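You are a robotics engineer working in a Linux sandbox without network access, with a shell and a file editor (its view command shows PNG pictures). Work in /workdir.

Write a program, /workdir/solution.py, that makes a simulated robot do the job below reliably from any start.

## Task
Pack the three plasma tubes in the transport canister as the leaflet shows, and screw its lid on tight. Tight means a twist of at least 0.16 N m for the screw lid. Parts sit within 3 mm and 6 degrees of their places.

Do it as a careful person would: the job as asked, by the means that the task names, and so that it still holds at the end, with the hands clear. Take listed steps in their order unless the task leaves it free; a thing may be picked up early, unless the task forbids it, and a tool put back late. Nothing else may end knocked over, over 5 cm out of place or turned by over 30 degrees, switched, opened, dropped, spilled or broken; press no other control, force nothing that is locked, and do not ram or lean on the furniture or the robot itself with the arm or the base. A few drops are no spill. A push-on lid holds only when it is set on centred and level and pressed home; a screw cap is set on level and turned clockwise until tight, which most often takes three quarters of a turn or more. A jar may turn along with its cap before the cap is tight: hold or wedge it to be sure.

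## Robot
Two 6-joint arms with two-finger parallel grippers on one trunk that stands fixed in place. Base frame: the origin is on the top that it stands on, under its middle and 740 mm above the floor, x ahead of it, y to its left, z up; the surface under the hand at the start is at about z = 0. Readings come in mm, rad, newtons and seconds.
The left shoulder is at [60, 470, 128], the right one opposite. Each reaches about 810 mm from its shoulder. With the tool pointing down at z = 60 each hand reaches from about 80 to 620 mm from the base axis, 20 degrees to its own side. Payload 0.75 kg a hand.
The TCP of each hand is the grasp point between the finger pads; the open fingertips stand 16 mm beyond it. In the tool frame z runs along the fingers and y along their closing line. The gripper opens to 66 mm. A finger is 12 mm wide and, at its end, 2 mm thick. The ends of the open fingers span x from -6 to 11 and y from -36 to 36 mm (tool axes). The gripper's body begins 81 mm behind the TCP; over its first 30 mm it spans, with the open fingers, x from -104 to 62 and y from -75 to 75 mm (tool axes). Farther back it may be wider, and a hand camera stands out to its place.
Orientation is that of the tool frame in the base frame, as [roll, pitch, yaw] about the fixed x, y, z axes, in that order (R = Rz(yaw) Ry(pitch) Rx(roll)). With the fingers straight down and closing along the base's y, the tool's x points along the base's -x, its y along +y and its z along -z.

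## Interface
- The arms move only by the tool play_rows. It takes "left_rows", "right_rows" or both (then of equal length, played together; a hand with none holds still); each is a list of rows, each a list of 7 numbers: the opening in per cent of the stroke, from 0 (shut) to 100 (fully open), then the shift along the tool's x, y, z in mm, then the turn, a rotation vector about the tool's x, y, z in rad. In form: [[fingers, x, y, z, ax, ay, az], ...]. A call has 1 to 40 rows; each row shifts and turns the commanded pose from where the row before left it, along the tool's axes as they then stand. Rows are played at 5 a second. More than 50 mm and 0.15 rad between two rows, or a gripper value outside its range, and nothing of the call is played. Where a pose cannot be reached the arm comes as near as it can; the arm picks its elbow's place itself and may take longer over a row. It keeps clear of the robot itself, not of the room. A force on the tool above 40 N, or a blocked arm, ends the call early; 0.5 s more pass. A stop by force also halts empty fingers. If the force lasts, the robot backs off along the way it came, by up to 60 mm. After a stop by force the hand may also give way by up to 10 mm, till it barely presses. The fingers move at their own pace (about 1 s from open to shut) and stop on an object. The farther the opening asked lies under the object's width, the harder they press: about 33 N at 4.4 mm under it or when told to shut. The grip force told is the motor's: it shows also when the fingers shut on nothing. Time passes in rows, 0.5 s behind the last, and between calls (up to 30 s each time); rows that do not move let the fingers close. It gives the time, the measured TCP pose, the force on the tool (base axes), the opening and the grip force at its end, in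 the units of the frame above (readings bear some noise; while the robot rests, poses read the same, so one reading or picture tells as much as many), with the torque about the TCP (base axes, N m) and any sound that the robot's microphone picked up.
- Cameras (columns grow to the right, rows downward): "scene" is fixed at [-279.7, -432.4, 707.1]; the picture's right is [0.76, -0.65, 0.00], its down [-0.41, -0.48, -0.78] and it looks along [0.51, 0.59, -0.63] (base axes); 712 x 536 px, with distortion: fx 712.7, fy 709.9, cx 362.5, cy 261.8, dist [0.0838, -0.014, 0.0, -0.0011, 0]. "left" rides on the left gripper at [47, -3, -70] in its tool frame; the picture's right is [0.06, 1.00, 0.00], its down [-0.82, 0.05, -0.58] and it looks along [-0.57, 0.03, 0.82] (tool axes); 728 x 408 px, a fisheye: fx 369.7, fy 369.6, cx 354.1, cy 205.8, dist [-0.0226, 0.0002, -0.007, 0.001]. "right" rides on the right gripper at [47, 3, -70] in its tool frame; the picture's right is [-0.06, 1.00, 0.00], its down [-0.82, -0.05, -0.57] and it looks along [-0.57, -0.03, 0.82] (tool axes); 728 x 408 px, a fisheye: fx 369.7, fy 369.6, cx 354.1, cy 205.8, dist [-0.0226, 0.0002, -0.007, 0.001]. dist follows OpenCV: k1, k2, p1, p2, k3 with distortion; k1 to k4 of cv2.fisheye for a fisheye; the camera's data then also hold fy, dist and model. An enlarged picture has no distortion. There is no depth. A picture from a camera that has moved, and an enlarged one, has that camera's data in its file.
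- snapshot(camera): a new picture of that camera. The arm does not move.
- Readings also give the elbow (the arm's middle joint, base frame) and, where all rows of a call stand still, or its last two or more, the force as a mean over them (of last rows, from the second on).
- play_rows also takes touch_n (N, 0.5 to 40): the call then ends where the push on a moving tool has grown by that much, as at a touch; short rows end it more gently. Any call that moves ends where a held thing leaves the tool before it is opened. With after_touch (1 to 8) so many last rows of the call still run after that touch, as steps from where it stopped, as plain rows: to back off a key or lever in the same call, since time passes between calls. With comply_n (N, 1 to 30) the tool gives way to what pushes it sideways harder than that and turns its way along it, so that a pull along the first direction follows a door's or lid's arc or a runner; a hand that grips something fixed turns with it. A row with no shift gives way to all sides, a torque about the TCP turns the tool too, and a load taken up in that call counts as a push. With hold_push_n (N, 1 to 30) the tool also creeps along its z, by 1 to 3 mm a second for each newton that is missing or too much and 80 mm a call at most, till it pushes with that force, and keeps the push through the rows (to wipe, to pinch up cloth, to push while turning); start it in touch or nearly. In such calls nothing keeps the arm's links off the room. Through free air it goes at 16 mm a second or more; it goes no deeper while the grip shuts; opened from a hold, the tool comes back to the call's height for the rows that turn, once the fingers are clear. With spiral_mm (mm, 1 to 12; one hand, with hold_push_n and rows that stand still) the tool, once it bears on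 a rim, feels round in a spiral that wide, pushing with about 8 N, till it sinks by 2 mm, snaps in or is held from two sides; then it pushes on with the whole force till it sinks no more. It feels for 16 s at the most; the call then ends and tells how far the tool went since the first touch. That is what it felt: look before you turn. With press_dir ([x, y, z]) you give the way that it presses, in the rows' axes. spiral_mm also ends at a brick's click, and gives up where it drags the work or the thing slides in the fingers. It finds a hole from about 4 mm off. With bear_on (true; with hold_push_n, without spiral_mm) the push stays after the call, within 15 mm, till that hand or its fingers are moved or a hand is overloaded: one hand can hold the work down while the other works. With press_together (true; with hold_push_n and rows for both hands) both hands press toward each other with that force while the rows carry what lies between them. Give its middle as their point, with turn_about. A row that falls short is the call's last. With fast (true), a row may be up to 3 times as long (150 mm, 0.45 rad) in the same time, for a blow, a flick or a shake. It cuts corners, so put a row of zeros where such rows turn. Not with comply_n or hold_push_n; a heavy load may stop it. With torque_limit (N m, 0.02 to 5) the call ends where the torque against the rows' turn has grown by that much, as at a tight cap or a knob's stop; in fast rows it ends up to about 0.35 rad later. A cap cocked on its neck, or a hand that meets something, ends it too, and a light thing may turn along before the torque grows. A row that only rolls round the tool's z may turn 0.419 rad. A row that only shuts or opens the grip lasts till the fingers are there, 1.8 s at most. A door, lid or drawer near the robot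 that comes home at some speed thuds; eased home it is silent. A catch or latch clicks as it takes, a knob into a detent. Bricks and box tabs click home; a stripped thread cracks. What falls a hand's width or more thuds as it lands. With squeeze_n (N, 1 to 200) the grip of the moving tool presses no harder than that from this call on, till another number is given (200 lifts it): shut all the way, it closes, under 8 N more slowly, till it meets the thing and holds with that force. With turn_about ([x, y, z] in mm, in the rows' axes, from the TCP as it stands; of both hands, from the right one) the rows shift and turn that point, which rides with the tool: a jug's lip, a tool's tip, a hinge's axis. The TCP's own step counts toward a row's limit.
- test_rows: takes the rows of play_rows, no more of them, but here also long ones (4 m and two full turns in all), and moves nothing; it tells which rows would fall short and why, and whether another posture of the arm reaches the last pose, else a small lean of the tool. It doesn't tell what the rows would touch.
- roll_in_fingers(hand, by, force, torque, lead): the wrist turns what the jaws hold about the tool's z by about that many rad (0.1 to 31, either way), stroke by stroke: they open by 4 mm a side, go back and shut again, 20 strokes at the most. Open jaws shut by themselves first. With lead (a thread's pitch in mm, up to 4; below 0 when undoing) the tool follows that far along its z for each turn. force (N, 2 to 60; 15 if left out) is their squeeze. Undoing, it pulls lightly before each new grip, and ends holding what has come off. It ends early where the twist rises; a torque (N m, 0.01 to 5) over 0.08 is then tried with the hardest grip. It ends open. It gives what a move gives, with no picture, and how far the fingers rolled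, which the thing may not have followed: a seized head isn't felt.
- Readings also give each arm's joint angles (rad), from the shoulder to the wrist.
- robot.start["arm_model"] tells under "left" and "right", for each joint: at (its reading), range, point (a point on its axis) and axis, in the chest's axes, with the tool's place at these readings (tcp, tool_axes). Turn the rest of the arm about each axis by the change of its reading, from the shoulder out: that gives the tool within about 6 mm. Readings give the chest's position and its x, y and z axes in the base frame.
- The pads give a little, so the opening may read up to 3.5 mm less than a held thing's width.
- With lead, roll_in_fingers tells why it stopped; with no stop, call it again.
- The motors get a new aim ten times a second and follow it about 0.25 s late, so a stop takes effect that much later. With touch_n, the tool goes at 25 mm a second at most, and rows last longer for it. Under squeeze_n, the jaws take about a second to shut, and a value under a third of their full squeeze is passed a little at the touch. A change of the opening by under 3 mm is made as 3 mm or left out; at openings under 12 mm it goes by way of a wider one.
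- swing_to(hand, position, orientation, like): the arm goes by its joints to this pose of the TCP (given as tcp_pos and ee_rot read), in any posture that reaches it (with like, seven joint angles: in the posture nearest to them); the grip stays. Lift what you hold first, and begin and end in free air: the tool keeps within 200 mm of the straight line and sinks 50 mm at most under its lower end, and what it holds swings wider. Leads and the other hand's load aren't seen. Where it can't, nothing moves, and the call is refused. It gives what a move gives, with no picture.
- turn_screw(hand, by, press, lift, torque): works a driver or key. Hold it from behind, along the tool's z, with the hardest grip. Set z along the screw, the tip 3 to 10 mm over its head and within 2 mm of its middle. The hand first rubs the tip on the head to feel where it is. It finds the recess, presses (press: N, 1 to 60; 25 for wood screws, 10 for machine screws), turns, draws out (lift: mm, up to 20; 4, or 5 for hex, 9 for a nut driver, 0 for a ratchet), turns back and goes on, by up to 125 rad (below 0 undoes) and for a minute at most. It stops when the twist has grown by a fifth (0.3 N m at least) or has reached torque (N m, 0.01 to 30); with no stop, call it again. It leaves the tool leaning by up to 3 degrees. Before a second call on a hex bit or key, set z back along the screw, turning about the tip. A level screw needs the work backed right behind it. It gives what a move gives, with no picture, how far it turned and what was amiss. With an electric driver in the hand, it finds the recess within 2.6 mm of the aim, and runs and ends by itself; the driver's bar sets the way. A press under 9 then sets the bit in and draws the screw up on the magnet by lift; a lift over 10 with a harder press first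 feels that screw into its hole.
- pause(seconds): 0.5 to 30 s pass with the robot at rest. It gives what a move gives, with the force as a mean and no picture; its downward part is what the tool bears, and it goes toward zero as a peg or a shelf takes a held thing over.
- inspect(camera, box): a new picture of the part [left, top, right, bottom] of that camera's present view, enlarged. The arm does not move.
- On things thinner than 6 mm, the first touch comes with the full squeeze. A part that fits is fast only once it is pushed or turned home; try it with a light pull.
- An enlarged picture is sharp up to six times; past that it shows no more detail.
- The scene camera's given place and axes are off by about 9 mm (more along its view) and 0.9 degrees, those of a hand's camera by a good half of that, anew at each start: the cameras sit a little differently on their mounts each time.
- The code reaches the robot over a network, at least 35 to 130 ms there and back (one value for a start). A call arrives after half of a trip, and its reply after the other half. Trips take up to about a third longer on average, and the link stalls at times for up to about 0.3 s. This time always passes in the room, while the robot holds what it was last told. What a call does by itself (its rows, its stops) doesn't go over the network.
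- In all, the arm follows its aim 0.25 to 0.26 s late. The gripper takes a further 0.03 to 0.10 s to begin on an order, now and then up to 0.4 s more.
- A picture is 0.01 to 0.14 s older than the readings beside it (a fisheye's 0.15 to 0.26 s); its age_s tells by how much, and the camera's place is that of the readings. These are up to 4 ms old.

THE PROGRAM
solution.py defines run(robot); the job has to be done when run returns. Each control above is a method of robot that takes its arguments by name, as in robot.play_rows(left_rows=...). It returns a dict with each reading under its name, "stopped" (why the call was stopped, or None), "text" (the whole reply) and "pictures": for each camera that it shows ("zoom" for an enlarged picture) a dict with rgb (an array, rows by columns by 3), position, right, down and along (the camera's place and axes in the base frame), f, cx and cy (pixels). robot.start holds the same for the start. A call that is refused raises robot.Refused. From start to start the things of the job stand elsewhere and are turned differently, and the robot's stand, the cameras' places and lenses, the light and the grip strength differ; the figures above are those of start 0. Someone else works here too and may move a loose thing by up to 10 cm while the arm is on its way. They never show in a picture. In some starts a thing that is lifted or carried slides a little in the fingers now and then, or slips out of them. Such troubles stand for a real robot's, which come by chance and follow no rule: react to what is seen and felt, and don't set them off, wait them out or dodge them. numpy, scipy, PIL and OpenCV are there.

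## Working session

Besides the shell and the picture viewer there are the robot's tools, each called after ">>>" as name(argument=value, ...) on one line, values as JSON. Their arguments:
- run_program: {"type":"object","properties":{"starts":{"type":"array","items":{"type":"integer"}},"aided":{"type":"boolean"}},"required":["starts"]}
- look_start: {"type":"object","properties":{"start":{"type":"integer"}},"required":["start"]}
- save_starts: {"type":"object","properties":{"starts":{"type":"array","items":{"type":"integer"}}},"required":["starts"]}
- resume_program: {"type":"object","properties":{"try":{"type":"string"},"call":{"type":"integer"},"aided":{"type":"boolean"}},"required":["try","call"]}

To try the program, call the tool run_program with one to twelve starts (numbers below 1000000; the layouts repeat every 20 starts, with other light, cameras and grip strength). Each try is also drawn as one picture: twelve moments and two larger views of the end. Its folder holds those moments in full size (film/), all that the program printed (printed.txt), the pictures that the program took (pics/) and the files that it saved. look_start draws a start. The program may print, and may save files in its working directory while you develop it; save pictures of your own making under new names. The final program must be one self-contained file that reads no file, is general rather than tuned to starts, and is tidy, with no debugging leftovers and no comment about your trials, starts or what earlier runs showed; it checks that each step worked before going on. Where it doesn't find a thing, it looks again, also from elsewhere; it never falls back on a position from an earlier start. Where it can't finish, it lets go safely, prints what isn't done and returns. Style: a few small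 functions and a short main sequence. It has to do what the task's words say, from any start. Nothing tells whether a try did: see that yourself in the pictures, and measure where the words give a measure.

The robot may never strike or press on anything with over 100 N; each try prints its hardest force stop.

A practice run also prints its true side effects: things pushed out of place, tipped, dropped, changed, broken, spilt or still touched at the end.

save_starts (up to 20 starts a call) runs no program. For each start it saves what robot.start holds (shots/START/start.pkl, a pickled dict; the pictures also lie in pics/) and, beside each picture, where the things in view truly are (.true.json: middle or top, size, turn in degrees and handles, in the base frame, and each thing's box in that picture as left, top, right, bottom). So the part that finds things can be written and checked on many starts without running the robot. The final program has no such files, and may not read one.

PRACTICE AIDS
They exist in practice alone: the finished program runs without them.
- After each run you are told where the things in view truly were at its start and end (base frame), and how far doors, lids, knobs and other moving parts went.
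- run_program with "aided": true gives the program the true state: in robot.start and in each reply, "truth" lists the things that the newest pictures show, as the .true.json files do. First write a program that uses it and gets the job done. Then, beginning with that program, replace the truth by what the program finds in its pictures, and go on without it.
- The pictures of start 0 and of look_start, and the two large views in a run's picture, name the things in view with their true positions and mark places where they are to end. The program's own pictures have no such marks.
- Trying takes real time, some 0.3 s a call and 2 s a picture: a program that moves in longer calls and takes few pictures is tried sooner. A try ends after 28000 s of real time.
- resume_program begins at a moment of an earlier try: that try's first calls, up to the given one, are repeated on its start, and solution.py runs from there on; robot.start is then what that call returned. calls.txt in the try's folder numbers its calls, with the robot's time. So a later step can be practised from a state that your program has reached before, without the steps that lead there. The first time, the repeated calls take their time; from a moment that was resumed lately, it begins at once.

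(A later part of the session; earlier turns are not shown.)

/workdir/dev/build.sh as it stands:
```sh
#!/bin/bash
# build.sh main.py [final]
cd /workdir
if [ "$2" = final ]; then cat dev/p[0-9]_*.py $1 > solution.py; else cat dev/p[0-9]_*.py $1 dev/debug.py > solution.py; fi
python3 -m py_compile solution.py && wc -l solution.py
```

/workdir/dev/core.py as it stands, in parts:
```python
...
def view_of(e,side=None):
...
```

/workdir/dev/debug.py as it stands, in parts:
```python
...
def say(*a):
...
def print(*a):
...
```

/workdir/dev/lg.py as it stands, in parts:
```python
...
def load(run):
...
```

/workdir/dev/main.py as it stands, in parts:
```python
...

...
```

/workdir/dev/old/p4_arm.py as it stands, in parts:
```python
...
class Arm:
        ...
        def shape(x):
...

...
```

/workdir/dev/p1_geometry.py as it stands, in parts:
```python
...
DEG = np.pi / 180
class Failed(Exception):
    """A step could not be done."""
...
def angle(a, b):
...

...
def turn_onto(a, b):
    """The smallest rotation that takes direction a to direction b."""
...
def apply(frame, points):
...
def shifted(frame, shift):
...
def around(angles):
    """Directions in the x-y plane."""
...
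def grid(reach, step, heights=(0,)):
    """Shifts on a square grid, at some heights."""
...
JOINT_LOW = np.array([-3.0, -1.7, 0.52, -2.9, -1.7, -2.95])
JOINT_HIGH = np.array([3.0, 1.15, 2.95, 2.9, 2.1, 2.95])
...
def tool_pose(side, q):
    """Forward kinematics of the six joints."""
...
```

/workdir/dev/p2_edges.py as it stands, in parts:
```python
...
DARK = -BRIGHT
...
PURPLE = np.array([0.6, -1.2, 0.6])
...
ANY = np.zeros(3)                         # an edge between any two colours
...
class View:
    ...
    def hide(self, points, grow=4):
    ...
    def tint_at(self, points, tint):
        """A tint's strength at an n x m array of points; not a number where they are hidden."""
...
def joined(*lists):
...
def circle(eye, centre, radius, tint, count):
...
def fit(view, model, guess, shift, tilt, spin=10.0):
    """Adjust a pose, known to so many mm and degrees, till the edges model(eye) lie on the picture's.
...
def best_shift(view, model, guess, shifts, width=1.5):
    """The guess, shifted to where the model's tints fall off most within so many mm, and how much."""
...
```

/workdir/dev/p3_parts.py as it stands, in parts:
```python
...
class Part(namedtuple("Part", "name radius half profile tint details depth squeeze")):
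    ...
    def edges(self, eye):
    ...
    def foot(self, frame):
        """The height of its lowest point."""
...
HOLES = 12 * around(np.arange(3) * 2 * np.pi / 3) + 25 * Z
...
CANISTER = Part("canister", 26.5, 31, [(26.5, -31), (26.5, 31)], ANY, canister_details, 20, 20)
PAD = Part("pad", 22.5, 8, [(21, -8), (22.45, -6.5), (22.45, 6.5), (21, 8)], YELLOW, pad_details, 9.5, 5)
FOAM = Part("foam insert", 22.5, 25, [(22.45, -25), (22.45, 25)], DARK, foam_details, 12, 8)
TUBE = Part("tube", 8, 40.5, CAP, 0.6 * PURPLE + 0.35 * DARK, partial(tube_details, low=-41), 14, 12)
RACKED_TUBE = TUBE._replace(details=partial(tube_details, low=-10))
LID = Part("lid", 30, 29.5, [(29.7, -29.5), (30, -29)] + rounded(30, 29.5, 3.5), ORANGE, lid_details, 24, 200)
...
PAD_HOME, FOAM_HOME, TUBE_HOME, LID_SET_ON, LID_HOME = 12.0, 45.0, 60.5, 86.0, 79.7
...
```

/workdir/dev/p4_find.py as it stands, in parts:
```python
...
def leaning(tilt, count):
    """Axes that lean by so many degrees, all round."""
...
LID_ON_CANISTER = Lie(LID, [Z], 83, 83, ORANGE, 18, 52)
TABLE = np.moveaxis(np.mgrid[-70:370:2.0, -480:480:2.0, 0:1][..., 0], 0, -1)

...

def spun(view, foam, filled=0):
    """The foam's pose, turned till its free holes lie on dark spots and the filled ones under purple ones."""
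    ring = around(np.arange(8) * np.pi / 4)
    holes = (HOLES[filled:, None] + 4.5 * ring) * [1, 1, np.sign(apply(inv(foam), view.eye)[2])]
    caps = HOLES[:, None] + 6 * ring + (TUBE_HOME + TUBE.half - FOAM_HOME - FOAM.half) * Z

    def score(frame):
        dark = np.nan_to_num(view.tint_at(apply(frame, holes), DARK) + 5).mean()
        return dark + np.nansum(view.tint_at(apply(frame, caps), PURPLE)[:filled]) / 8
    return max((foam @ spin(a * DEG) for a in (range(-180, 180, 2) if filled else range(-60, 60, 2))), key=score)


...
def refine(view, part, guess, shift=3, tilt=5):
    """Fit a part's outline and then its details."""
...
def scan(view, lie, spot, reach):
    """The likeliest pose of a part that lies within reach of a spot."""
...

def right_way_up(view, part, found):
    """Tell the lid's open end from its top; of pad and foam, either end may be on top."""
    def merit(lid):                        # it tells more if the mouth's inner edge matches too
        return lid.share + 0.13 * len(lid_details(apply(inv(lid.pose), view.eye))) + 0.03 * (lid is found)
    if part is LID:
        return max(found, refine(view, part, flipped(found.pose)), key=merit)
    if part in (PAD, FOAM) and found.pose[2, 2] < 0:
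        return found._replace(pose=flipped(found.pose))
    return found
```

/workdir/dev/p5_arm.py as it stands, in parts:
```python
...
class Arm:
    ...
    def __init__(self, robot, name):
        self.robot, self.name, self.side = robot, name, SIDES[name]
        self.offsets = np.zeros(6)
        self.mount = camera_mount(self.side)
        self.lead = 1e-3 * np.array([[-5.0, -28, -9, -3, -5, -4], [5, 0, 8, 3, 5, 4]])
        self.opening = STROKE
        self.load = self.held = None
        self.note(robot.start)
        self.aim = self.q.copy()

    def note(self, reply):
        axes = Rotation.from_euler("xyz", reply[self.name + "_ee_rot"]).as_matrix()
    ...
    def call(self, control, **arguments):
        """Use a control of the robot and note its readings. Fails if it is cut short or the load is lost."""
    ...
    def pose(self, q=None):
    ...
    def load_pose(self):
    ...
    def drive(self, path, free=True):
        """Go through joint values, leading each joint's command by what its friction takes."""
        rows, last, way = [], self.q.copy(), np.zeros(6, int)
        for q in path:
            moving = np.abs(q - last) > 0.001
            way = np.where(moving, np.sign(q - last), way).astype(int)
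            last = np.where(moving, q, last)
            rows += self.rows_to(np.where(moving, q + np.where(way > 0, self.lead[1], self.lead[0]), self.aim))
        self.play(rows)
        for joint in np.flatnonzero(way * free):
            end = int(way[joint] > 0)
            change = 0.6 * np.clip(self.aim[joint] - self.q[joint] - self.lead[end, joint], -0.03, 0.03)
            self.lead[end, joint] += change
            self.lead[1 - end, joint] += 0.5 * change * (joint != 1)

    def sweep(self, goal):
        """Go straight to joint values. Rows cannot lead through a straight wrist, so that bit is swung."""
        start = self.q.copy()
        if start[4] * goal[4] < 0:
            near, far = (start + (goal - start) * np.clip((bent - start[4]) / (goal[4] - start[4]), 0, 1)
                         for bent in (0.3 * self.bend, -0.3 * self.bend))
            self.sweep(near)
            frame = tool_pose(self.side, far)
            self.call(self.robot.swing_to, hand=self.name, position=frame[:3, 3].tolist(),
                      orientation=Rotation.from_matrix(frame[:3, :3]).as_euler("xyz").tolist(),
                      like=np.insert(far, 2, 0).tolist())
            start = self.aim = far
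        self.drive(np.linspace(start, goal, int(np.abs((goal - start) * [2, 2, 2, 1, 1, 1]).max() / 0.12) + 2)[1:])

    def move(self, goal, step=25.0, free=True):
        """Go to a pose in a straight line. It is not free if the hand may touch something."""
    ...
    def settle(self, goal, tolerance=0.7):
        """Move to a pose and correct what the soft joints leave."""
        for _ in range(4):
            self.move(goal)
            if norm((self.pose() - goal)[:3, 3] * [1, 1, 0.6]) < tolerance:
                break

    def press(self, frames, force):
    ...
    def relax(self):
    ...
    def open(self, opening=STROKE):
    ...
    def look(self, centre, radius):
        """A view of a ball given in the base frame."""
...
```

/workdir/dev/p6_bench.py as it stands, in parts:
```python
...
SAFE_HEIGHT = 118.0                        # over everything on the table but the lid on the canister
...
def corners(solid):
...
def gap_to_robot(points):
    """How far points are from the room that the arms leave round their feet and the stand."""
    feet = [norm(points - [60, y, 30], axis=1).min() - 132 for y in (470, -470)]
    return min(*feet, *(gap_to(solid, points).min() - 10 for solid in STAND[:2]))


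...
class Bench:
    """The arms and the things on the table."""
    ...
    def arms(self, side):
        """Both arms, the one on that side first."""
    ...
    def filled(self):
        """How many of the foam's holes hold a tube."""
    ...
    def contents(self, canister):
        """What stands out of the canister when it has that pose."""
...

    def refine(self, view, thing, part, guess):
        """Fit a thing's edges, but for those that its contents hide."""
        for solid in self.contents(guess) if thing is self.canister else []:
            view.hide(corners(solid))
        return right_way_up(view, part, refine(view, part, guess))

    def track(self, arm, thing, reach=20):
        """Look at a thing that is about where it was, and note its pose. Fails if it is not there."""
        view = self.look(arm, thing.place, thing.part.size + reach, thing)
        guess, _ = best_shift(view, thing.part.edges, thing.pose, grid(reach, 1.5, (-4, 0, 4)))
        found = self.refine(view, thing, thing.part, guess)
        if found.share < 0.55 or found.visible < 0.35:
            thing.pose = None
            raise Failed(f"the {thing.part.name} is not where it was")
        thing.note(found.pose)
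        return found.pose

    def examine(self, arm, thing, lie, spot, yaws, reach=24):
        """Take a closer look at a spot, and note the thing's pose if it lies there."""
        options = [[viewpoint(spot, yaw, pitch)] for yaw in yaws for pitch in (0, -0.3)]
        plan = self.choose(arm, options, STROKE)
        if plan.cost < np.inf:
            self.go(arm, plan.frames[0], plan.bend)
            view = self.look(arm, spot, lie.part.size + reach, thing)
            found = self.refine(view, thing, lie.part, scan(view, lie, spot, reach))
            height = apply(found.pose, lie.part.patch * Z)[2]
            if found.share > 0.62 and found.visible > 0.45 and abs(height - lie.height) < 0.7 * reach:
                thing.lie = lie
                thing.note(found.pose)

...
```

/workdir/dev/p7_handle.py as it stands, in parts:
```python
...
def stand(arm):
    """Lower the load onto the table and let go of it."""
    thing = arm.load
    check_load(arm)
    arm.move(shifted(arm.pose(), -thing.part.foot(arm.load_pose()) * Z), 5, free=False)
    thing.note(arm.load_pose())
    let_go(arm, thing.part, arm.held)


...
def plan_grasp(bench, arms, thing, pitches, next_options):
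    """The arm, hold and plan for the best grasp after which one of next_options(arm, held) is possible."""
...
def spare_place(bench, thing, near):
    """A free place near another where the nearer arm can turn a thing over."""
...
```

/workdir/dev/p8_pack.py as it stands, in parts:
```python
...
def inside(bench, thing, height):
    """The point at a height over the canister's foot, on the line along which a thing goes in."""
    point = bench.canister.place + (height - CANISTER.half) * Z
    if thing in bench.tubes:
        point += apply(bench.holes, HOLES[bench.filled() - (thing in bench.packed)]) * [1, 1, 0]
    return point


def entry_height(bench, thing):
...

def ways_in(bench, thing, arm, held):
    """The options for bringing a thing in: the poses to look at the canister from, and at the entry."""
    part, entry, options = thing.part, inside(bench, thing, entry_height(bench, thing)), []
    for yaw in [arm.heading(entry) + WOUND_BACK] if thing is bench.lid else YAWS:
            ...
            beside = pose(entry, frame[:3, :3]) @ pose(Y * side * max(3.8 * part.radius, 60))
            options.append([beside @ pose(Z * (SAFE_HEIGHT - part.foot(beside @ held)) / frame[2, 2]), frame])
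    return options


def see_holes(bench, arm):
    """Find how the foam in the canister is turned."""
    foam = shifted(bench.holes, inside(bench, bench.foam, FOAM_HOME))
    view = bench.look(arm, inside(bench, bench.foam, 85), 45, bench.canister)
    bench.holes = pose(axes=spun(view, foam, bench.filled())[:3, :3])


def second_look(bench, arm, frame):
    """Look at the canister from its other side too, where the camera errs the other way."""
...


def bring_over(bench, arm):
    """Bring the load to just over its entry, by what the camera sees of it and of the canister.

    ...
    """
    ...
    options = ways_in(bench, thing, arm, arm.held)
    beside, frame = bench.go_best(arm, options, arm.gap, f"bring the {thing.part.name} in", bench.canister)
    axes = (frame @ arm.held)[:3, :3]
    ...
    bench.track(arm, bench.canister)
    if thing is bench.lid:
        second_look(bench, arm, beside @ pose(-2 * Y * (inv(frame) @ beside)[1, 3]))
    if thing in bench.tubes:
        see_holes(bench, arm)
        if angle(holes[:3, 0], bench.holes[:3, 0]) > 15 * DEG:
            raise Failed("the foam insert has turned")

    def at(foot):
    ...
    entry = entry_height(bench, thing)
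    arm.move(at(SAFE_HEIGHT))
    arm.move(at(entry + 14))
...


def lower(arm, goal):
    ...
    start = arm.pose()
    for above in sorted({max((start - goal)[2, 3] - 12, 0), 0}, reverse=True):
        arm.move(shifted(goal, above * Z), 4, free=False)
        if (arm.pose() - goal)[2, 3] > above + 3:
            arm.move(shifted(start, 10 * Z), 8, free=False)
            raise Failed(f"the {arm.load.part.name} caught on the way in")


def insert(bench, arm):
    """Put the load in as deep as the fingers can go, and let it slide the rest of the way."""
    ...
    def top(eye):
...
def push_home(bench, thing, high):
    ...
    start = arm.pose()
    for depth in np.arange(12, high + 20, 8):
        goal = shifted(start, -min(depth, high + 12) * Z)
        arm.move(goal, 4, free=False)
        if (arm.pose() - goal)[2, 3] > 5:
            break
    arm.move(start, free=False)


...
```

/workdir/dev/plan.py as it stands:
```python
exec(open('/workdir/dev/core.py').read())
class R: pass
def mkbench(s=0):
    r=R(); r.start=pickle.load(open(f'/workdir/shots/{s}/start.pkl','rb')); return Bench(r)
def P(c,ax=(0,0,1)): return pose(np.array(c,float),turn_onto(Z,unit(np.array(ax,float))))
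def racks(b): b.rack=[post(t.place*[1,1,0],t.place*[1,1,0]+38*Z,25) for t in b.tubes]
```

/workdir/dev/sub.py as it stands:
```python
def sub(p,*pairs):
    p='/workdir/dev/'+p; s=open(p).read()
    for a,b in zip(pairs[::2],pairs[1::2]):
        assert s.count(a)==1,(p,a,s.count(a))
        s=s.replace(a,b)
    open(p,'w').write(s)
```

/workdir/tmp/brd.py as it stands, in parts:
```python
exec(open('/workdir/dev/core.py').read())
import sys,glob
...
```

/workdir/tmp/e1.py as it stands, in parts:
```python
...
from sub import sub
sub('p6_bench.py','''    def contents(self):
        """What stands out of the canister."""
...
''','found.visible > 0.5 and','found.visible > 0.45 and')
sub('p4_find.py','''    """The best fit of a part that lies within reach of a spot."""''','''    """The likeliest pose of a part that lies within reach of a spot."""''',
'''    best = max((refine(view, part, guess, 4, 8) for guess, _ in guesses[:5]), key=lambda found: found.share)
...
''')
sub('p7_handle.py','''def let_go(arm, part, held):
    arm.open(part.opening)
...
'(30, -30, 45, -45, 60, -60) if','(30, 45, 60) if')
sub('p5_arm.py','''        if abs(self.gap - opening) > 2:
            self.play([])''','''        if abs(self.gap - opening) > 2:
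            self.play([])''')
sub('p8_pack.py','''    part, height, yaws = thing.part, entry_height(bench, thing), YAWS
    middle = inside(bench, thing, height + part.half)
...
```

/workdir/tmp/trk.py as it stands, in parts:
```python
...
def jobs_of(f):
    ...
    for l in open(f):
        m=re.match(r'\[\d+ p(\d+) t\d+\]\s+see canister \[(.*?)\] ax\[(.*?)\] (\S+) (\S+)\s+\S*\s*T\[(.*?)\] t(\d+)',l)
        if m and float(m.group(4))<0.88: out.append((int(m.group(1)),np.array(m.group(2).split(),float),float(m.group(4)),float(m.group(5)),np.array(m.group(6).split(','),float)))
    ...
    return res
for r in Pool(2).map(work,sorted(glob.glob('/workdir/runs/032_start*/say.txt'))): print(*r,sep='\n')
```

View /workdir/tmp/s.png

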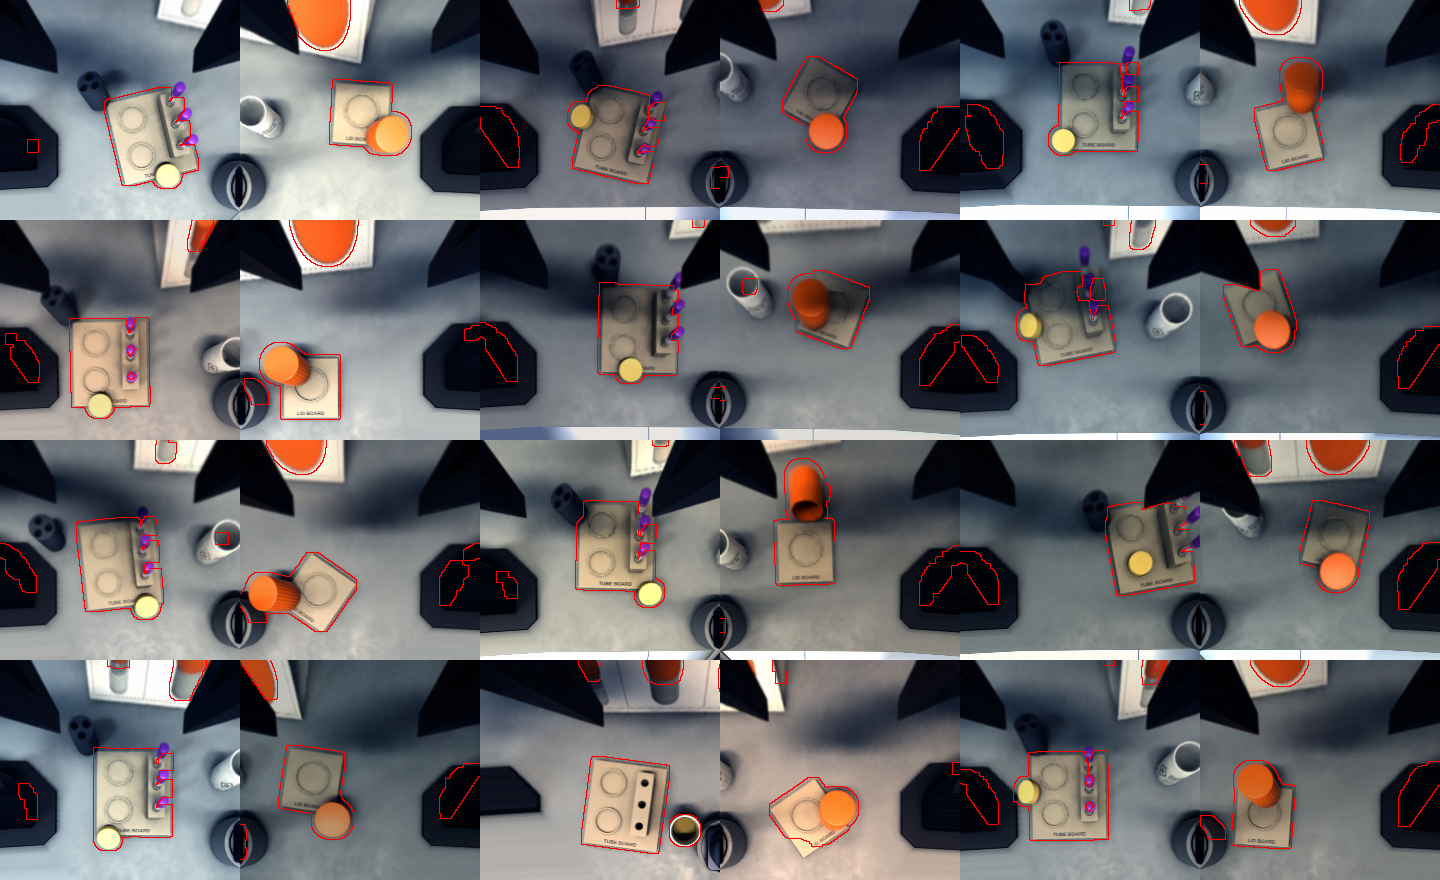

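```bash
cd /workdir && python3 - <<'EOF'
import sys; sys.path.insert(0,'dev')
from sub import sub
# --- arm
sub('p5_arm.py',
'''        self.aim = self.q.copy()

    def note''','''        self.aim, self.adrift = self.q.copy(), True      # the commanded joints, and whether they are a guess

    def note''',
'''            self.aim = self.q.copy()
            self.note(self.robot.pause''','''            self.aim, self.adrift = self.q.copy(), True
            self.note(self.robot.pause''',
'''        for q in path:
            moving''','''        for q in np.clip(path, JOINT_LOW, JOINT_HIGH):
            moving''',
'''    def sweep(self, goal):
        """Go straight to joint values. Rows cannot lead through a straight wrist, so that bit is swung."""
        start = self.q.copy()
''','''    def swing(self, q):
        """Command joint values outright."""
        frame, self.adrift = tool_pose(self.side, q), False
        self.call(self.robot.swing_to, hand=self.name, position=frame[:3, 3].tolist(), like=np.insert(q, 2, 0).tolist(),
                  orientation=Rotation.from_matrix(frame[:3, :3]).as_euler("xyz").tolist())
        self.aim = q

    def sweep(self, goal):
        """Go straight to joint values. Rows cannot lead through a straight wrist, so that bit is swung."""
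        if self.adrift:
            self.swing(self.aim)
        start = self.q.copy()
''',
'''            frame = tool_pose(self.side, far)
            self.call(self.robot.swing_to, hand=self.name, position=frame[:3, 3].tolist(),
                      orientation=Rotation.from_matrix(frame[:3, :3]).as_euler("xyz").tolist(),
                      like=np.insert(far, 2, 0).tolist())
            start = self.aim = far
''','''            self.swing(far)
            start = far
''',
'''        for _ in range(4):
            self.move(goal)
            if norm((self.pose() - goal)[:3, 3] * [1, 1, 0.6]) < tolerance:
                break
''','''        for _ in range(8):
            self.move(goal)
            if norm((self.pose() - goal)[:3, 3] * [1, 1, 0.6]) < tolerance:
                break

    def descend(self, goal, lag=3.0):
        """Go down to a pose in short stages; gives False as soon as something holds the hand up."""
        drop = max((self.pose() - goal)[2, 3], 1)
        for above in np.linspace(drop, 0, int(drop / 9) + 2)[1:]:
            self.move(shifted(goal, above * Z), 4, free=False)
            if (self.pose() - goal)[2, 3] > above + lag:
                return False
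        return True
''')
# --- find
sub('p4_find.py',
'''def right_way_up(view, part, found):
    """Tell the lid's open end from its top; of pad and foam, either end may be on top."""
''','''def pad_tilt(view, found):
    """The pad's outline fits more than one tilt; the edge of its face tells them apart."""
    def with_face(eye):
        return joined(PAD.edges(eye), circle(eye, PAD.half * np.sign(eye[2]) * Z, 21.1, ANY, 70))
    place = found.pose[:3, 3]
    axes = [found.pose[:3, 2]] + [turn_onto(Z, view.eye - place) @ axis for axis in leaning(12, 8) + leaning(26, 8)]
    fits = [fit(view, PAD.edges, pose(place, turn_onto(Z, axis)), 2, 6) for axis in axes]
    return max(fits, key=lambda rough: fit(view, with_face, rough.pose, 0.3, 3).share)


def right_way_up(view, part, found):
    """Tell the lid's open end from its top; of pad and foam, either end may be on top."""
''',
'''    if part in (PAD, FOAM) and found.pose[2, 2] < 0:''','''    if part is PAD:
        found = pad_tilt(view, found)
    if part in (PAD, FOAM) and found.pose[2, 2] < 0:''')
# --- bench
sub('p6_bench.py',
"min() - 132 for y","min() - 120 for y",
'''    def refine(self, view, thing, part, guess):
        """Fit a thing's edges, but for those that its contents hide."""
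        for solid in self.contents(guess) if thing is self.canister else []:
            view.hide(corners(solid))
        return right_way_up(view, part, refine(view, part, guess))
''','''    def locate(self, view, thing, part, guess, reach):
        """Fit a thing's edges within reach of a guess, but for those that its contents hide."""
        fits, hidden = [], view.hidden
        for height in range(-12, 13, 4):
            view.hidden = hidden.copy()
            start, _ = best_shift(view, part.edges, guess, grid(reach, 1.5, (height,)))
            for solid in self.contents(start) if thing is self.canister else []:
                view.hide(corners(solid))
            fits.append(refine(view, part, start))
        found = max(fits, key=lambda found: found.share - abs((found.pose - guess)[2, 3]) / 200)
        return right_way_up(view, part, found)
''',
'''        guess, _ = best_shift(view, thing.part.edges, thing.pose, grid(reach, 1.5, (-4, 0, 4)))
        found = self.refine(view, thing, thing.part, guess)
        if found.share < 0.55 or''','''        found = self.locate(view, thing, thing.part, thing.pose, reach)
        if found.share < 0.6 or''',
"found = self.refine(view, thing, lie.part, scan(view, lie, spot, reach))","found = self.locate(view, thing, lie.part, scan(view, lie, spot, reach), 12)")
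# --- handle
sub('p7_handle.py',
'''    arm.move(shifted(arm.pose(), -thing.part.foot(arm.load_pose()) * Z), 5, free=False)
''','''    arm.descend(shifted(arm.pose(), -thing.part.foot(arm.load_pose()) * Z))
    arm.relax()
''')
# --- pack
s=open('dev/p8_pack.py').read()
a=s.index('def second_look'); b=s.index('def bring_over')
open('dev/p8_pack.py','w').write(s[:a]+s[b:])
sub('p8_pack.py',
'''    if thing is bench.lid:
        second_look(bench, arm, beside @ pose(-2 * Y * (inv(frame) @ beside)[1, 3]))
''','',
"beside, frame = bench.go_best","_, frame = bench.go_best",
'''def ways_in(''','''def carry_height(bench):
    """The height of a load's foot at which it clears what stands in the canister, even if it slides a little."""
    return TUBE_HOME + TUBE.half + 28 if bench.filled() else SAFE_HEIGHT


def ways_in(''',
"(SAFE_HEIGHT - part.foot(beside @ held))","(carry_height(bench) - part.foot(beside @ held))",
"arm.move(at(SAFE_HEIGHT))","arm.move(at(carry_height(bench)))",
'''    for above in sorted({max((start - goal)[2, 3] - 12, 0), 0}, reverse=True):
        arm.move(shifted(goal, above * Z), 4, free=False)
        if (arm.pose() - goal)[2, 3] > above + 3:
            arm.move(shifted(start, 10 * Z), 8, free=False)
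            raise Failed(f"the {arm.load.part.name} caught on the way in")
''','''    if not arm.descend(goal):
        arm.move(shifted(start, 10 * Z), 8, free=False)
        raise Failed(f"the {arm.load.part.name} caught on the way in")
''',
'''    for depth in np.arange(12, high + 20, 8):
        goal = shifted(start, -min(depth, high + 12) * Z)
        arm.move(goal, 4, free=False)
        if (arm.pose() - goal)[2, 3] > 5:
            break
''','''    arm.descend(shifted(start, -(high + 12) * Z), lag=5)
''')
EOF
cat > tmp/trk2.py <<'EOF'
exec(open('/workdir/dev/core.py').read())
import re,glob,time
from multiprocessing import Pool
PARTS={'canister':CANISTER,'tube':RACKED_TUBE,'pad':PAD,'foam insert':FOAM,'lid':LID}
class B: 
    canister=None
def work(f):
    L=pickle.load(open(f.replace('say.txt','log.pkl'),'rb')); res=[]
    for l in open(f):
        m=re.match(r'\[\d+ p(\d+) t\d+\]\s+see (.*?) \[(.*?)\] ax\[(.*?)\] (\S+) (\S+)\s+\S*\s*T\[(.*?)\] t(\d+)',l)
        if not m or m.group(2)=='canister': continue
        p,part,c,ax,sh=int(m.group(1)),PARTS[m.group(2)],np.array(m.group(3).split(),float),np.array(m.group(4).split(),float),float(m.group(5))
        e=L[p]; v=view_of(e)
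        h=np.unpackbits(e['hidden'])[:v.hidden[::4,::4].size].reshape(v.hidden[::4,::4].shape); v.hidden=cv2.resize(h,None,fx=4,fy=4,interpolation=0)[:v.hidden.shape[0],:v.hidden.shape[1]]
        g=pose(c+[2,-2,1.5],turn_onto(Z,ax)); t0=time.time()
        r=Bench.locate(B,v,1,part,g,20)
        d=r.pose[:3,3]-c; a=np.degrees(angle(r.pose[:3,2],ax))
        if norm(d)>1.5 or a>3 or sh<0.75 or r.share<0.75:
            res.append(f"{f.split('/')[-2]} p{p} {part.name} d {d.round(1)} ang {a:.0f} old {sh} new {r.share:.2f} tilt {np.degrees(angle(r.pose[:3,2],Z)):.0f} true {m.group(8)} z {r.pose[2,3]:.0f} T{m.group(7)} {time.time()-t0:.1f}s")
    return res
for r in Pool(2).map(work,sorted(glob.glob('/workdir/runs/032_start*/say.txt'))): print(*r,sep='\n')
EOF
time python3 tmp/trk2.py
```

```text
032_start46 p43 tube d [-2.3 -0.4  1.8] ang 3 old 0.83 new 0.85 tilt 5 true 0 z 49 T114.0, 138.0, 51.0 0.2s
032_start49 p58 tube d [0.  0.1 1.5] ang 1 old 0.87 new 0.88 tilt 1 true 0 z 49 T94.0, 159.0, 51.0 0.2s
032_start50 p28 tube d [-1.5 -0.1  0.4] ang 2 old 0.95 new 0.96 tilt 6 true 0 z 49 T193.0, 170.0, 51.0 0.2s
032_start51 p51 tube d [-0.3  0.   1.7] ang 2 old 0.96 new 0.97 tilt 0 true 0 z 50 T51.0, 220.0, 51.0 0.2s

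032_start53 p55 foam insert d [ 2.  -5.3  0.4] ang 5 old 0.37 new 0.39 tilt 76 true 16 z 29 T242.0, 364.0, 30.0 0.2s
032_start53 p91 tube d [-0.2 -0.2  1.9] ang 2 old 0.91 new 0.92 tilt 1 true 0 z 50 T239.0, 231.0, 51.0 0.2s

032_start55 p22 tube d [-1.5  0.1  0.5] ang 2 old 0.96 new 0.95 tilt 6 true 0 z 49 T168.0, 164.0, 51.0 0.1s
032_start55 p23 tube d [-2.1 -0.2  0.5] ang 4 old 0.94 new 0.95 tilt 8 true 0 z 49 T207.0, 162.0, 51.0 0.1s
032_start55 p41 tube d [-0.2 -0.1  1.6] ang 1 old 0.94 new 0.96 tilt 0 true 0 z 50 T128.0, 165.0, 51.0 0.1s
032_start55 p47 tube d [-0.2 -0.1  1.6] ang 1 old 0.93 new 0.94 tilt 0 true 0 z 50 T168.0, 164.0, 51.0 0.2s
032_start57 p22 tube d [-1.4  0.2  0.8] ang 1 old 0.93 new 0.91 tilt 1 true 0 z 52 T132.0, 53.0, 51.0 0.1s
032_start57 p24 tube d [-3.6 -1.2  6.2] ang 2 old 0.35 new 0.38 tilt 91 true 0 z 19 T211.0, 67.0, 51.0 0.2s
032_start57 p25 tube d [  7.    1.1 -10. ] ang 2 old 0.36 new 0.41 tilt 87 true 0 z 2 T211.0, 67.0, 51.0 0.2s
032_start57 p59 tube d [-0.4 -0.2  2.1] ang 2 old 0.9 new 0.91 tilt 0 true 0 z 51 T211.0, 67.0, 51.0 0.2s
032_start59 p49 tube d [-0.2  0.   1.5] ang 1 old 0.97 new 0.97 tilt 0 true 0 z 50 T63.0, 170.0, 51.0 0.2s
032_start64 p32 pad d [-1.5 -1.2 -2.4] ang 3 old 0.48 new 0.48 tilt 39 true 0 z 6 T200.0, 205.0, 8.0 0.5s
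032_start78 p24 pad d [ 0.2 -0.7 -0.5] ang 22 old 0.91 new 1.00 tilt 30 true 30 z 18 T106.0, 338.0, 17.0 0.5s
032_start78 p25 foam insert d [ 0.2  0.1 -0.4] ang 2 old 0.57 new 0.59 tilt 90 true 14 z 21 T208.0, 324.0, 30.0 0.2s
real	0m22.940s
user	0m43.876s
sys	0m0.119s
```

```bash
cd /workdir && python3 - <<'EOF'
import sys; sys.path.insert(0,'dev')
from sub import sub
sub('p4_find.py',
'''def spun(view, foam, filled=0):
    """The foam's pose, turned till its free holes lie on dark spots and the filled ones under purple ones."""
    ring = around(np.arange(8) * np.pi / 4)
    holes = (HOLES[filled:, None] + 4.5 * ring) * [1, 1, np.sign(apply(inv(foam), view.eye)[2])]
    caps = HOLES[:, None] + 6 * ring + (TUBE_HOME + TUBE.half - FOAM_HOME - FOAM.half) * Z

    def score(frame):
        dark = np.nan_to_num(view.tint_at(apply(frame, holes), DARK) + 5).mean()
        return dark + np.nansum(view.tint_at(apply(frame, caps), PURPLE)[:filled]) / 8
''','''def purple_caps(view, foam):
    """How purple the picture is over each hole of the foam, where a packed tube has its cap."""
    caps = HOLES[:, None] + 6 * RING + (TUBE_HOME + TUBE.half - FOAM_HOME - FOAM.half) * Z
    return np.nan_to_num(view.tint_at(apply(foam, caps), PURPLE)).mean(1)


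def spun(view, foam, filled=0):
    """The foam's pose, turned till its free holes lie on dark spots and the filled ones under purple ones."""
    holes = (HOLES[:, None] + 4.5 * RING) * [1, 1, np.sign(apply(inv(foam), view.eye)[2])]

    def score(frame):
        dark = np.nan_to_num(view.tint_at(apply(frame, holes), DARK) + 5).mean(1)
        return dark[filled:].sum() / max(3 - filled, 1) + purple_caps(view, frame)[:filled].sum()
''',
'''TABLE = np.moveaxis''','''RING = around(np.arange(8) * np.pi / 4)
TABLE = np.moveaxis''')
sub('p6_bench.py',"found.share > 0.62","found.share > 0.66")
EOF
cat > tmp/caps.py <<'EOF'
exec(open('/workdir/dev/core.py').read())
import re,glob,time
for f in sorted(glob.glob('/workdir/runs/032_start*/say.txt')):
    L=pickle.load(open(f.replace('say.txt','log.pkl'),'rb')); filled=0; out=[]; lid=False
    for l in open(f):
        if 'excess tube' in l and 'None' not in l: filled=min(filled+1,3)
        if 'STEP set_lid_on' in l: lid=True
        if 'STEP screw_on' in l: break
        m=re.match(r'\[\d+ p(\d+) t\d+\]\s+see canister \[(.*?)\] ax\[(.*?)\] (\S+) (\S+)',l)
        if m: c=np.array(m.group(2).split(),float); pc=int(m.group(1))
        h=re.match(r'\[\d+ p(\d+) t\d+\]\s+holes',l)
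        if (h and filled) or (m and lid):
            v=view_of(L[int(h.group(1)) if h else pc]); foam=spun(v,pose(c+[0,0,14]),filled)
            out.append(str(filled)+str(purple_caps(v,foam)))
    print(f.split('/')[-2],*out)
EOF
python3 tmp/caps.py
```

```text
032_start46 1[ 1.22  0.08 -0.01] 2[1.22 1.19 0.02] 3[1.06 1.08 0.53] 3[1.2  1.2  1.26]
032_start49 1[1.32 0.09 0.02] 2[1.28 1.32 0.06] 3[1.08 0.78 1.25] 3[1.19 0.88 1.23]
032_start50 1[ 1.2   0.01 -0.04] 2[ 1.22  1.24 -0.01] 3[1.06 0.52 1.08]
032_start51 1[1.3  0.09 0.03] 2[1.24 1.25 0.03] 3[1.07 1.05 0.62]
032_start52 1[1.19 0.06 0.  ] 1[1.29 0.16 0.03] 2[1.24 1.3  0.06] 3[1.16 1.06 1.23] 3[0.97 1.07 1.06]
032_start53 1[ 1.24  0.05 -0.02] 2[1.26 1.24 0.01] 3[0.91 1.16 1.18]
032_start54 1[ 1.22  0.05 -0.03] 2[1.18 1.15 0.01] 3[1.15 1.07 1.13]
032_start55 1[ 1.27  0.05 -0.03] 2[ 1.29  1.28 -0.  ] 3[1.06 1.04 1.13] 3[1.08 1.29 0.79]
032_start57 1[ 1.25  0.03 -0.04] 2[1.23 1.18 0.01] 3[1.11 0.75 1.17] 3[1.14 1.14 1.14]
032_start59 1[ 1.2   0.   -0.01] 2[1.22 1.29 0.02] 3[0.7  0.67 1.09]
032_start64 1[1.27 0.05 0.01] 2[1.24 1.35 0.04] 3[1.24 1.17 1.24] 3[1.   1.09 1.28] 3[0.07 0.01 0.01] 3[0.02 0.1  0.08] 3[0.09 0.12 0.13] 3[0.   0.   0.51] 3[ 0.09 -0.04  0.29]
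032_start78
```

```bash
cd /workdir && python3 - <<'EOF'
import sys; sys.path.insert(0,'dev')
from sub import sub
sub('p8_pack.py',
'''    """Find how the foam in the canister is turned."""
    foam = shifted(bench.holes, inside(bench, bench.foam, FOAM_HOME))
    view = bench.look(arm, inside(bench, bench.foam, 85), 45, bench.canister)
    bench.holes = pose(axes=spun(view, foam, bench.filled())[:3, :3])
''','''    """Find how the foam in the canister is turned, and see that the tubes packed so far are still in it."""
    view = bench.look(arm, inside(bench, bench.foam, 85), 45, bench.canister)
    foam = spun(view, shifted(bench.holes, inside(bench, bench.foam, FOAM_HOME)), bench.filled())
    if any(purple_caps(view, foam)[:bench.filled()] < 0.3):
        raise Failed("a packed tube is not seen in the canister")
    bench.holes = pose(axes=foam[:3, :3])
''',
'''    if thing in bench.tubes:
        see_holes(bench, arm)
        if angle(holes[:3, 0], bench.holes[:3, 0]) > 15 * DEG:
            raise Failed("the foam insert has turned")
''','''    if bench.foam in bench.packed:
        see_holes(bench, arm)
    if thing in bench.tubes and angle(holes[:3, 0], bench.holes[:3, 0]) > 15 * DEG:
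        raise Failed("the foam insert has turned")
''')
EOF
cat tmp/feas.py | head -40; cat dev/layouts.py | head -20
```

```text
exec(open('/workdir/dev/plan.py').read())
import json,glob,sys
from multiprocessing import Pool
def truth(s):
    T={}; tubes={}
    for k in (s,s+20):
        for f in glob.glob(f'/workdir/shots/{k}/pics/*.true.json'):
            for t in json.load(open(f))['things']:
                if t['name']=='plasma tube': tubes[round(t['centre'][0]/20)]=t
                else: T[t['name']]=t
    return T,list(tubes.values())
T,_=truth(4); print(T['absorbent pad'])
b=mkbench()
for c in (105,-40),(105,40),(200,0),(180,30),(180,-30),(130,-50),(215,5),(102,0),(140,48):
    b.canister.pose=pose([*c,31]); b.packed=[b.pad,b.foam,b.tubes[0]]
    row=[]
    for f in np.arange(0,6.28,0.523):
        place=b.canister.place+44*Z-12*around(np.array(f))
        row.append(min(b.choose(arm,[[viewpoint(place,f+yaw,p)] for yaw in (0,-.3,.3,-.9,.9) for p in (-.45,-.3)],66).cost for arm in b.arms(1)))
    held=holding(LID)
    lid=[[b.rate(arm,o,1,59,b.canister) for o in ways_in(b,b.lid,arm,held)] for arm in b.arms(1)]
    pad=[b.choose(b.left,ways_in(b,t,b.left,holding(t.part)),44,b.canister).cost for t in (b.pad,b.foam,b.tubes[1])]
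    print(c,in_reach(b.canister.place),np.round(row,1),np.round(lid,1).tolist(),np.round(pad,1))
import json,glob
for s in range(20):
    T={}
    for k in (s,s+20):
        for f in glob.glob(f'/workdir/shots/{k}/pics/*.true.json'):
            for t in json.load(open(f))['things']:
                if t['name']=='plasma tube': T.setdefault('tubes',set()).add(tuple(int(x) for x in t['centre'][:2]))
                else: T[t['name']]=t
    f=lambda n:(f"{tuple(int(x) for x in T[n]['centre'])}t{T[n]['tilt']}" if n in T else '-').replace(' ','')
    g=lambda n:(f"{tuple(int(x) for x in T[n]['centre'][:2])}y{T[n]['yaw']:.0f}" if n in T else '-').replace(' ','')
    print(s,'can',f('transport canister')[:-6]+')','pad',f('absorbent pad'),'foam',f('foam insert'),'lid',f('screw lid'),'tubes',str(sorted(T.get('tubes',[]))).replace(' ',''),'lb',g('lid board'),'leaf',g('canister leaflet'))
```

```bash
cd /workdir && grep -n "see\|PRINT" runs/032_start78/say.txt | tail -32 | cut -c1-150 | head -20; python3 dev/layouts.py; cat > tmp/f18.py <<'EOF'
exec(open('/workdir/dev/plan.py').read())
b=mkbench(18)
b.canister.pose=P([150,0,31])
for t,c in zip(b.tubes,[(110,205),(150,205),(190,205)]): t.pose=P([*c,51])
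racks(b); b.foam.pose=P([208,324,30],(0.2,0.1,1))
for d in ([0,0],[-5,5],[5,-5],[-8,8],[0,10],[-10,0]):
    b.pad.pose=P([104+d[0],342+d[1],17],(-0.02,0.5,0.87))
    arm,held,plan=plan_grasp(b,b.arms(-1),b.pad,(0,),partial(ways_in,b,b.pad))
    out=[d,arm and arm.name,round(plan.cost,1)]
    place=spare_place(b,b.pad,b.pad.place)
    for pitches in (0, 15, -15, 30, -30, 45, -45, 60, -60), (120, -120, 135, -135, 150, -150):
        arm,held,plan=plan_grasp(b,b.arms(-1),b.pad,pitches,partial(ways_to_stand,PAD,place))
        out+=[arm and arm.name,round(plan.cost,1),arm and round(np.degrees(np.arctan2(held[0,2],-held[2,2])))]
    print(*out)
EOF
python3 tmp/f18.py
```

```text
7:[12 p3 t30]   see canister [145.8  52.8  29.7] ax[0. 0. 1.] 0.97 1.00  T[146.0, 54.0, 31.0] t0 y-119.0
8:[15 p4 t35]   see canister [145.4  51.2  28.9] ax[-0.    0.01  1.  ] 0.94 1.00  T[146.0, 54.0, 31.0] t0 y-119.0
9:[17 p5 t39]   see canister [146.3  52.5  30.3] ax[0.   0.01 1.  ] 0.93 1.00  T[146.0, 54.0, 31.0] t0 y-119.0
10:[19 p6 t42]   see canister [148.6  54.   31.4] ax[ 0.   -0.01  1.  ] 0.98 1.00  T[146.0, 54.0, 31.0] t0 y-119.0
11:[22 p7 t50]   see canister [148.   52.8  30.4] ax[0. 0. 1.] 0.95 1.00  T[146.0, 54.0, 31.0] t0 y-119.0
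12:[24 p8 t54]   see canister [148.7  55.   30.1] ax[-0.  0.  1.] 0.92 1.00  T[146.0, 54.0, 31.0] t0 y-119.0
13:[26 p9 t60]   see canister [148.9  53.   29.1] ax[ 0. -0.  1.] 0.98 1.00  T[146.0, 54.0, 31.0] t0 y-119.0
14:[30 p10 t67]   see canister [148.5  53.8  28.4] ax[ 0. -0.  1.] 0.93 1.00  T[146.0, 54.0, 31.0] t0 y-119.0
17:[36 p12 t83]   see canister [132.7  51.6  26.6] ax[0.04 0.02 1.  ] 0.98 1.00  T[146.0, 54.0, 31.0] t0 y-119.0
18:[38 p13 t87]   see canister [137.4  51.3  31.1] ax[0.03 0.03 1.  ] 0.93 1.00  T[146.0, 54.0, 31.0] t0 y-119.0
19:[40 p14 t91]   see canister [144.1  60.8  28.5] ax[ 0.01 -0.02  1.  ] 0.96 1.00  T[146.0, 54.0, 31.0] t0 y-119.0
20:[42 p15 t94]   see canister [148.6  59.4  31.5] ax[-0.   -0.01  1.  ] 0.98 1.00  T[146.0, 54.0, 31.0] t0 y-119.0
21:[46 p16 t104]   see canister [149.1  56.9  31.1] ax[-0.    0.01  1.  ] 0.92 1.00  T[146.0, 54.0, 31.0] t0 y-119.0
22:[48 p17 t108]   see canister [151.1  56.3  30.6] ax[-0.01 -0.    1.  ] 0.91 1.00  T[146.0, 54.0, 31.0] t0 y-119.0
23:[50 p18 t112]   see canister [150.2  57.9  29.8] ax[-0.01  0.    1.  ] 0.94 1.00  T[146.0, 54.0, 31.0] t0 y-119.0
24:[54 p19 t120]   see canister [150.6  58.5  28.6] ax[-0.01 -0.    1.  ] 0.92 1.00  T[146.0, 54.0, 31.0] t0 y-119.0
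27:[58 p21 t127]   see tube [140.8 223.6  49.2] ax[0.04 0.01 1.  ] 0.95 1.00  T[143.0, 220.0, 51.0] t0 y-90.0
28:[60 p22 t130]   see tube [ 60.9 223.4  49.1] ax[ 0.03 -0.01  1.  ] 0.92 1.00  T[63.0, 220.0, 51.0] t0 y-90.0
29:[62 p23 t132]   see tube [100.8 223.5  49.3] ax[0.05 0.   1.  ] 0.93 0.96  T[103.0, 220.0, 51.0] t0 y-90.0
30:[64 p24 t137]   see pad [104.4 342.1  18.1] ax[-0.05  0.14  0.99] 0.91 1.00  T[106.0, 338.0, 17.0] t30 y-115.0
0 can (179,17) pad (112,249,18)t0 foam (262,267,25)t0 lid (245,-232,30)t180 tubes [(110,179),(150,178),(190,177)] lb (142,-187)y-99 leaf (429,-20)y-111
1 can (171,-18) pad (112,268,18)t0 foam (234,326,25)t0 lid (130,-248,41)t4 tubes [(105,199),(145,195),(185,192)] lb (126,-206)y-117 leaf (383,17)y-93
2 can (101,-89) pad (43,230,18)t0 foam (175,271,30)t16 lid (131,-206,34)t10 tubes [(88,131),(88,132),(128,134),(168,136)] lb (51,-278)y-78 leaf (355,-152)y-84
3 can (117,-16) pad (20,264,18)t0 foam (203,276,30)t16 lid (160,-145,38)t21 tubes [(63,170),(103,170),(143,170)] lb - leaf (399,15)y-106
4 can (138,3) pad (25,285,15)t19 foam (229,280,25)t0 lid (57,-234,41)t8 tubes [(40,155),(80,149),(119,143)] lb (51,-180)y-56 leaf (368,79)y-90
5 can (112,-29) pad (55,135,15)t21 foam (173,279,25)t0 lid (78,-293,37)t17 tubes [(112,108),(151,104),(191,100)] lb (29,-246)y-81 leaf (380,60)y-91
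6 can (126,-59) pad (21,148,18)t0 foam (176,287,30)t14 lid (93,-288,37)t16 tubes [(75,129),(76,129),(114,138),(153,148)] lb (146,-245)y-94 leaf (390,-60)y-102
7 can (150,-119) pad (67,121,18)t0 foam (247,203,25)t0 lid (94,-244,35)t12 tubes [(108,73),(148,72),(188,70)] lb (161,-302)y-96 leaf (413,-137)y-104
8 can (162,31) pad (141,259,17)t27 foam (274,290,25)t0 lid (167,-134,30)t90 tubes [(64,152),(103,144),(142,136)] lb (146,-223)y-95 leaf (452,-41)y-77
9 can (193,-27) pad (131,274,16)t25 foam (206,262,32)t23 lid (97,-212,35)t12 tubes [(55,168),(94,159),(133,149)] lb (180,-197)y-118 leaf (411,51)y-80
10 can (184,5) pad (77,278,18)t0 foam (258,293,25)t0 lid (173,-202,36)t13 tubes [(113,170),(153,170),(193,170)] lb (98,-176)y-75 leaf (401,-26)y-96
11 can (88,46) pad (3,279,18)t0 foam (189,349,30)t14 lid (66,-110,41)t4 tubes [(50,220),(90,220),(130,220)] lb - leaf (355,-45)y-84
12 can (202,-77) pad (63,179,18)t0 foam (255,224,25)t0 lid (171,-190,42)t4 tubes [(110,120),(150,120),(190,119)] lb (186,-225)y-108 leaf (447,-103)y-85
13 can (170,76) pad (165,334,17)t28 foam (242,364,30)t16 lid (142,-159,38)t19 tubes [(163,212),(202,220),(241,227)] lb (203,-122)y-70 leaf -
14 can (146,59) pad (33,186,17)t27 foam (168,372,25)t0 lid (54,-89,37)t16 tubes [(87,193),(127,197),(167,201)] lb - leaf -
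15 can (143,-28) pad (67,139,15)t21 foam (229,290,32)t21 lid (247,-176,30)t90 tubes [(128,165),(168,164),(208,162)] lb (151,-171)y-88 leaf (438,-18)y-80
16 can (140,2) pad (85,229,18)t0 foam (269,235,25)t0 lid (89,-220,41)t0 tubes [(95,160),(135,165),(174,171)] lb (114,-198)y-76 leaf (383,-36)y-96
17 can (207,-105) pad (120,122,18)t0 foam (212,204,30)t16 lid (100,-273,37)t16 tubes [(132,53),(172,60),(211,67)] lb (176,-276)y-104 leaf (387,-147)y-87
18 can (146,54) pad (106,338,17)t30 foam (208,324,30)t14 lid (103,-133,41)t6 tubes [(63,220),(103,220),(143,220)] lb - leaf -
19 can (134,26) pad (7,259,16)t25 foam (200,306,25)t0 lid (49,-191,35)t11 tubes [(63,170),(103,170),(143,170)] lb - leaf (370,83)y-95
[0, 0] None inf left 3.4 45 None inf None
[-5, 5] None inf left 3.6 45 None inf None
[5, -5] None inf left 4.4 45 None inf None
[-8, 8] None inf left 5.0 45 None inf None
[0, 10] None inf left 5.0 45 None inf None
[-10, 0] None inf left 3.8 45 None inf None
```

```bash
cd /workdir && dev/build.sh dev/main.py
```

```text
1653 solution.py
```

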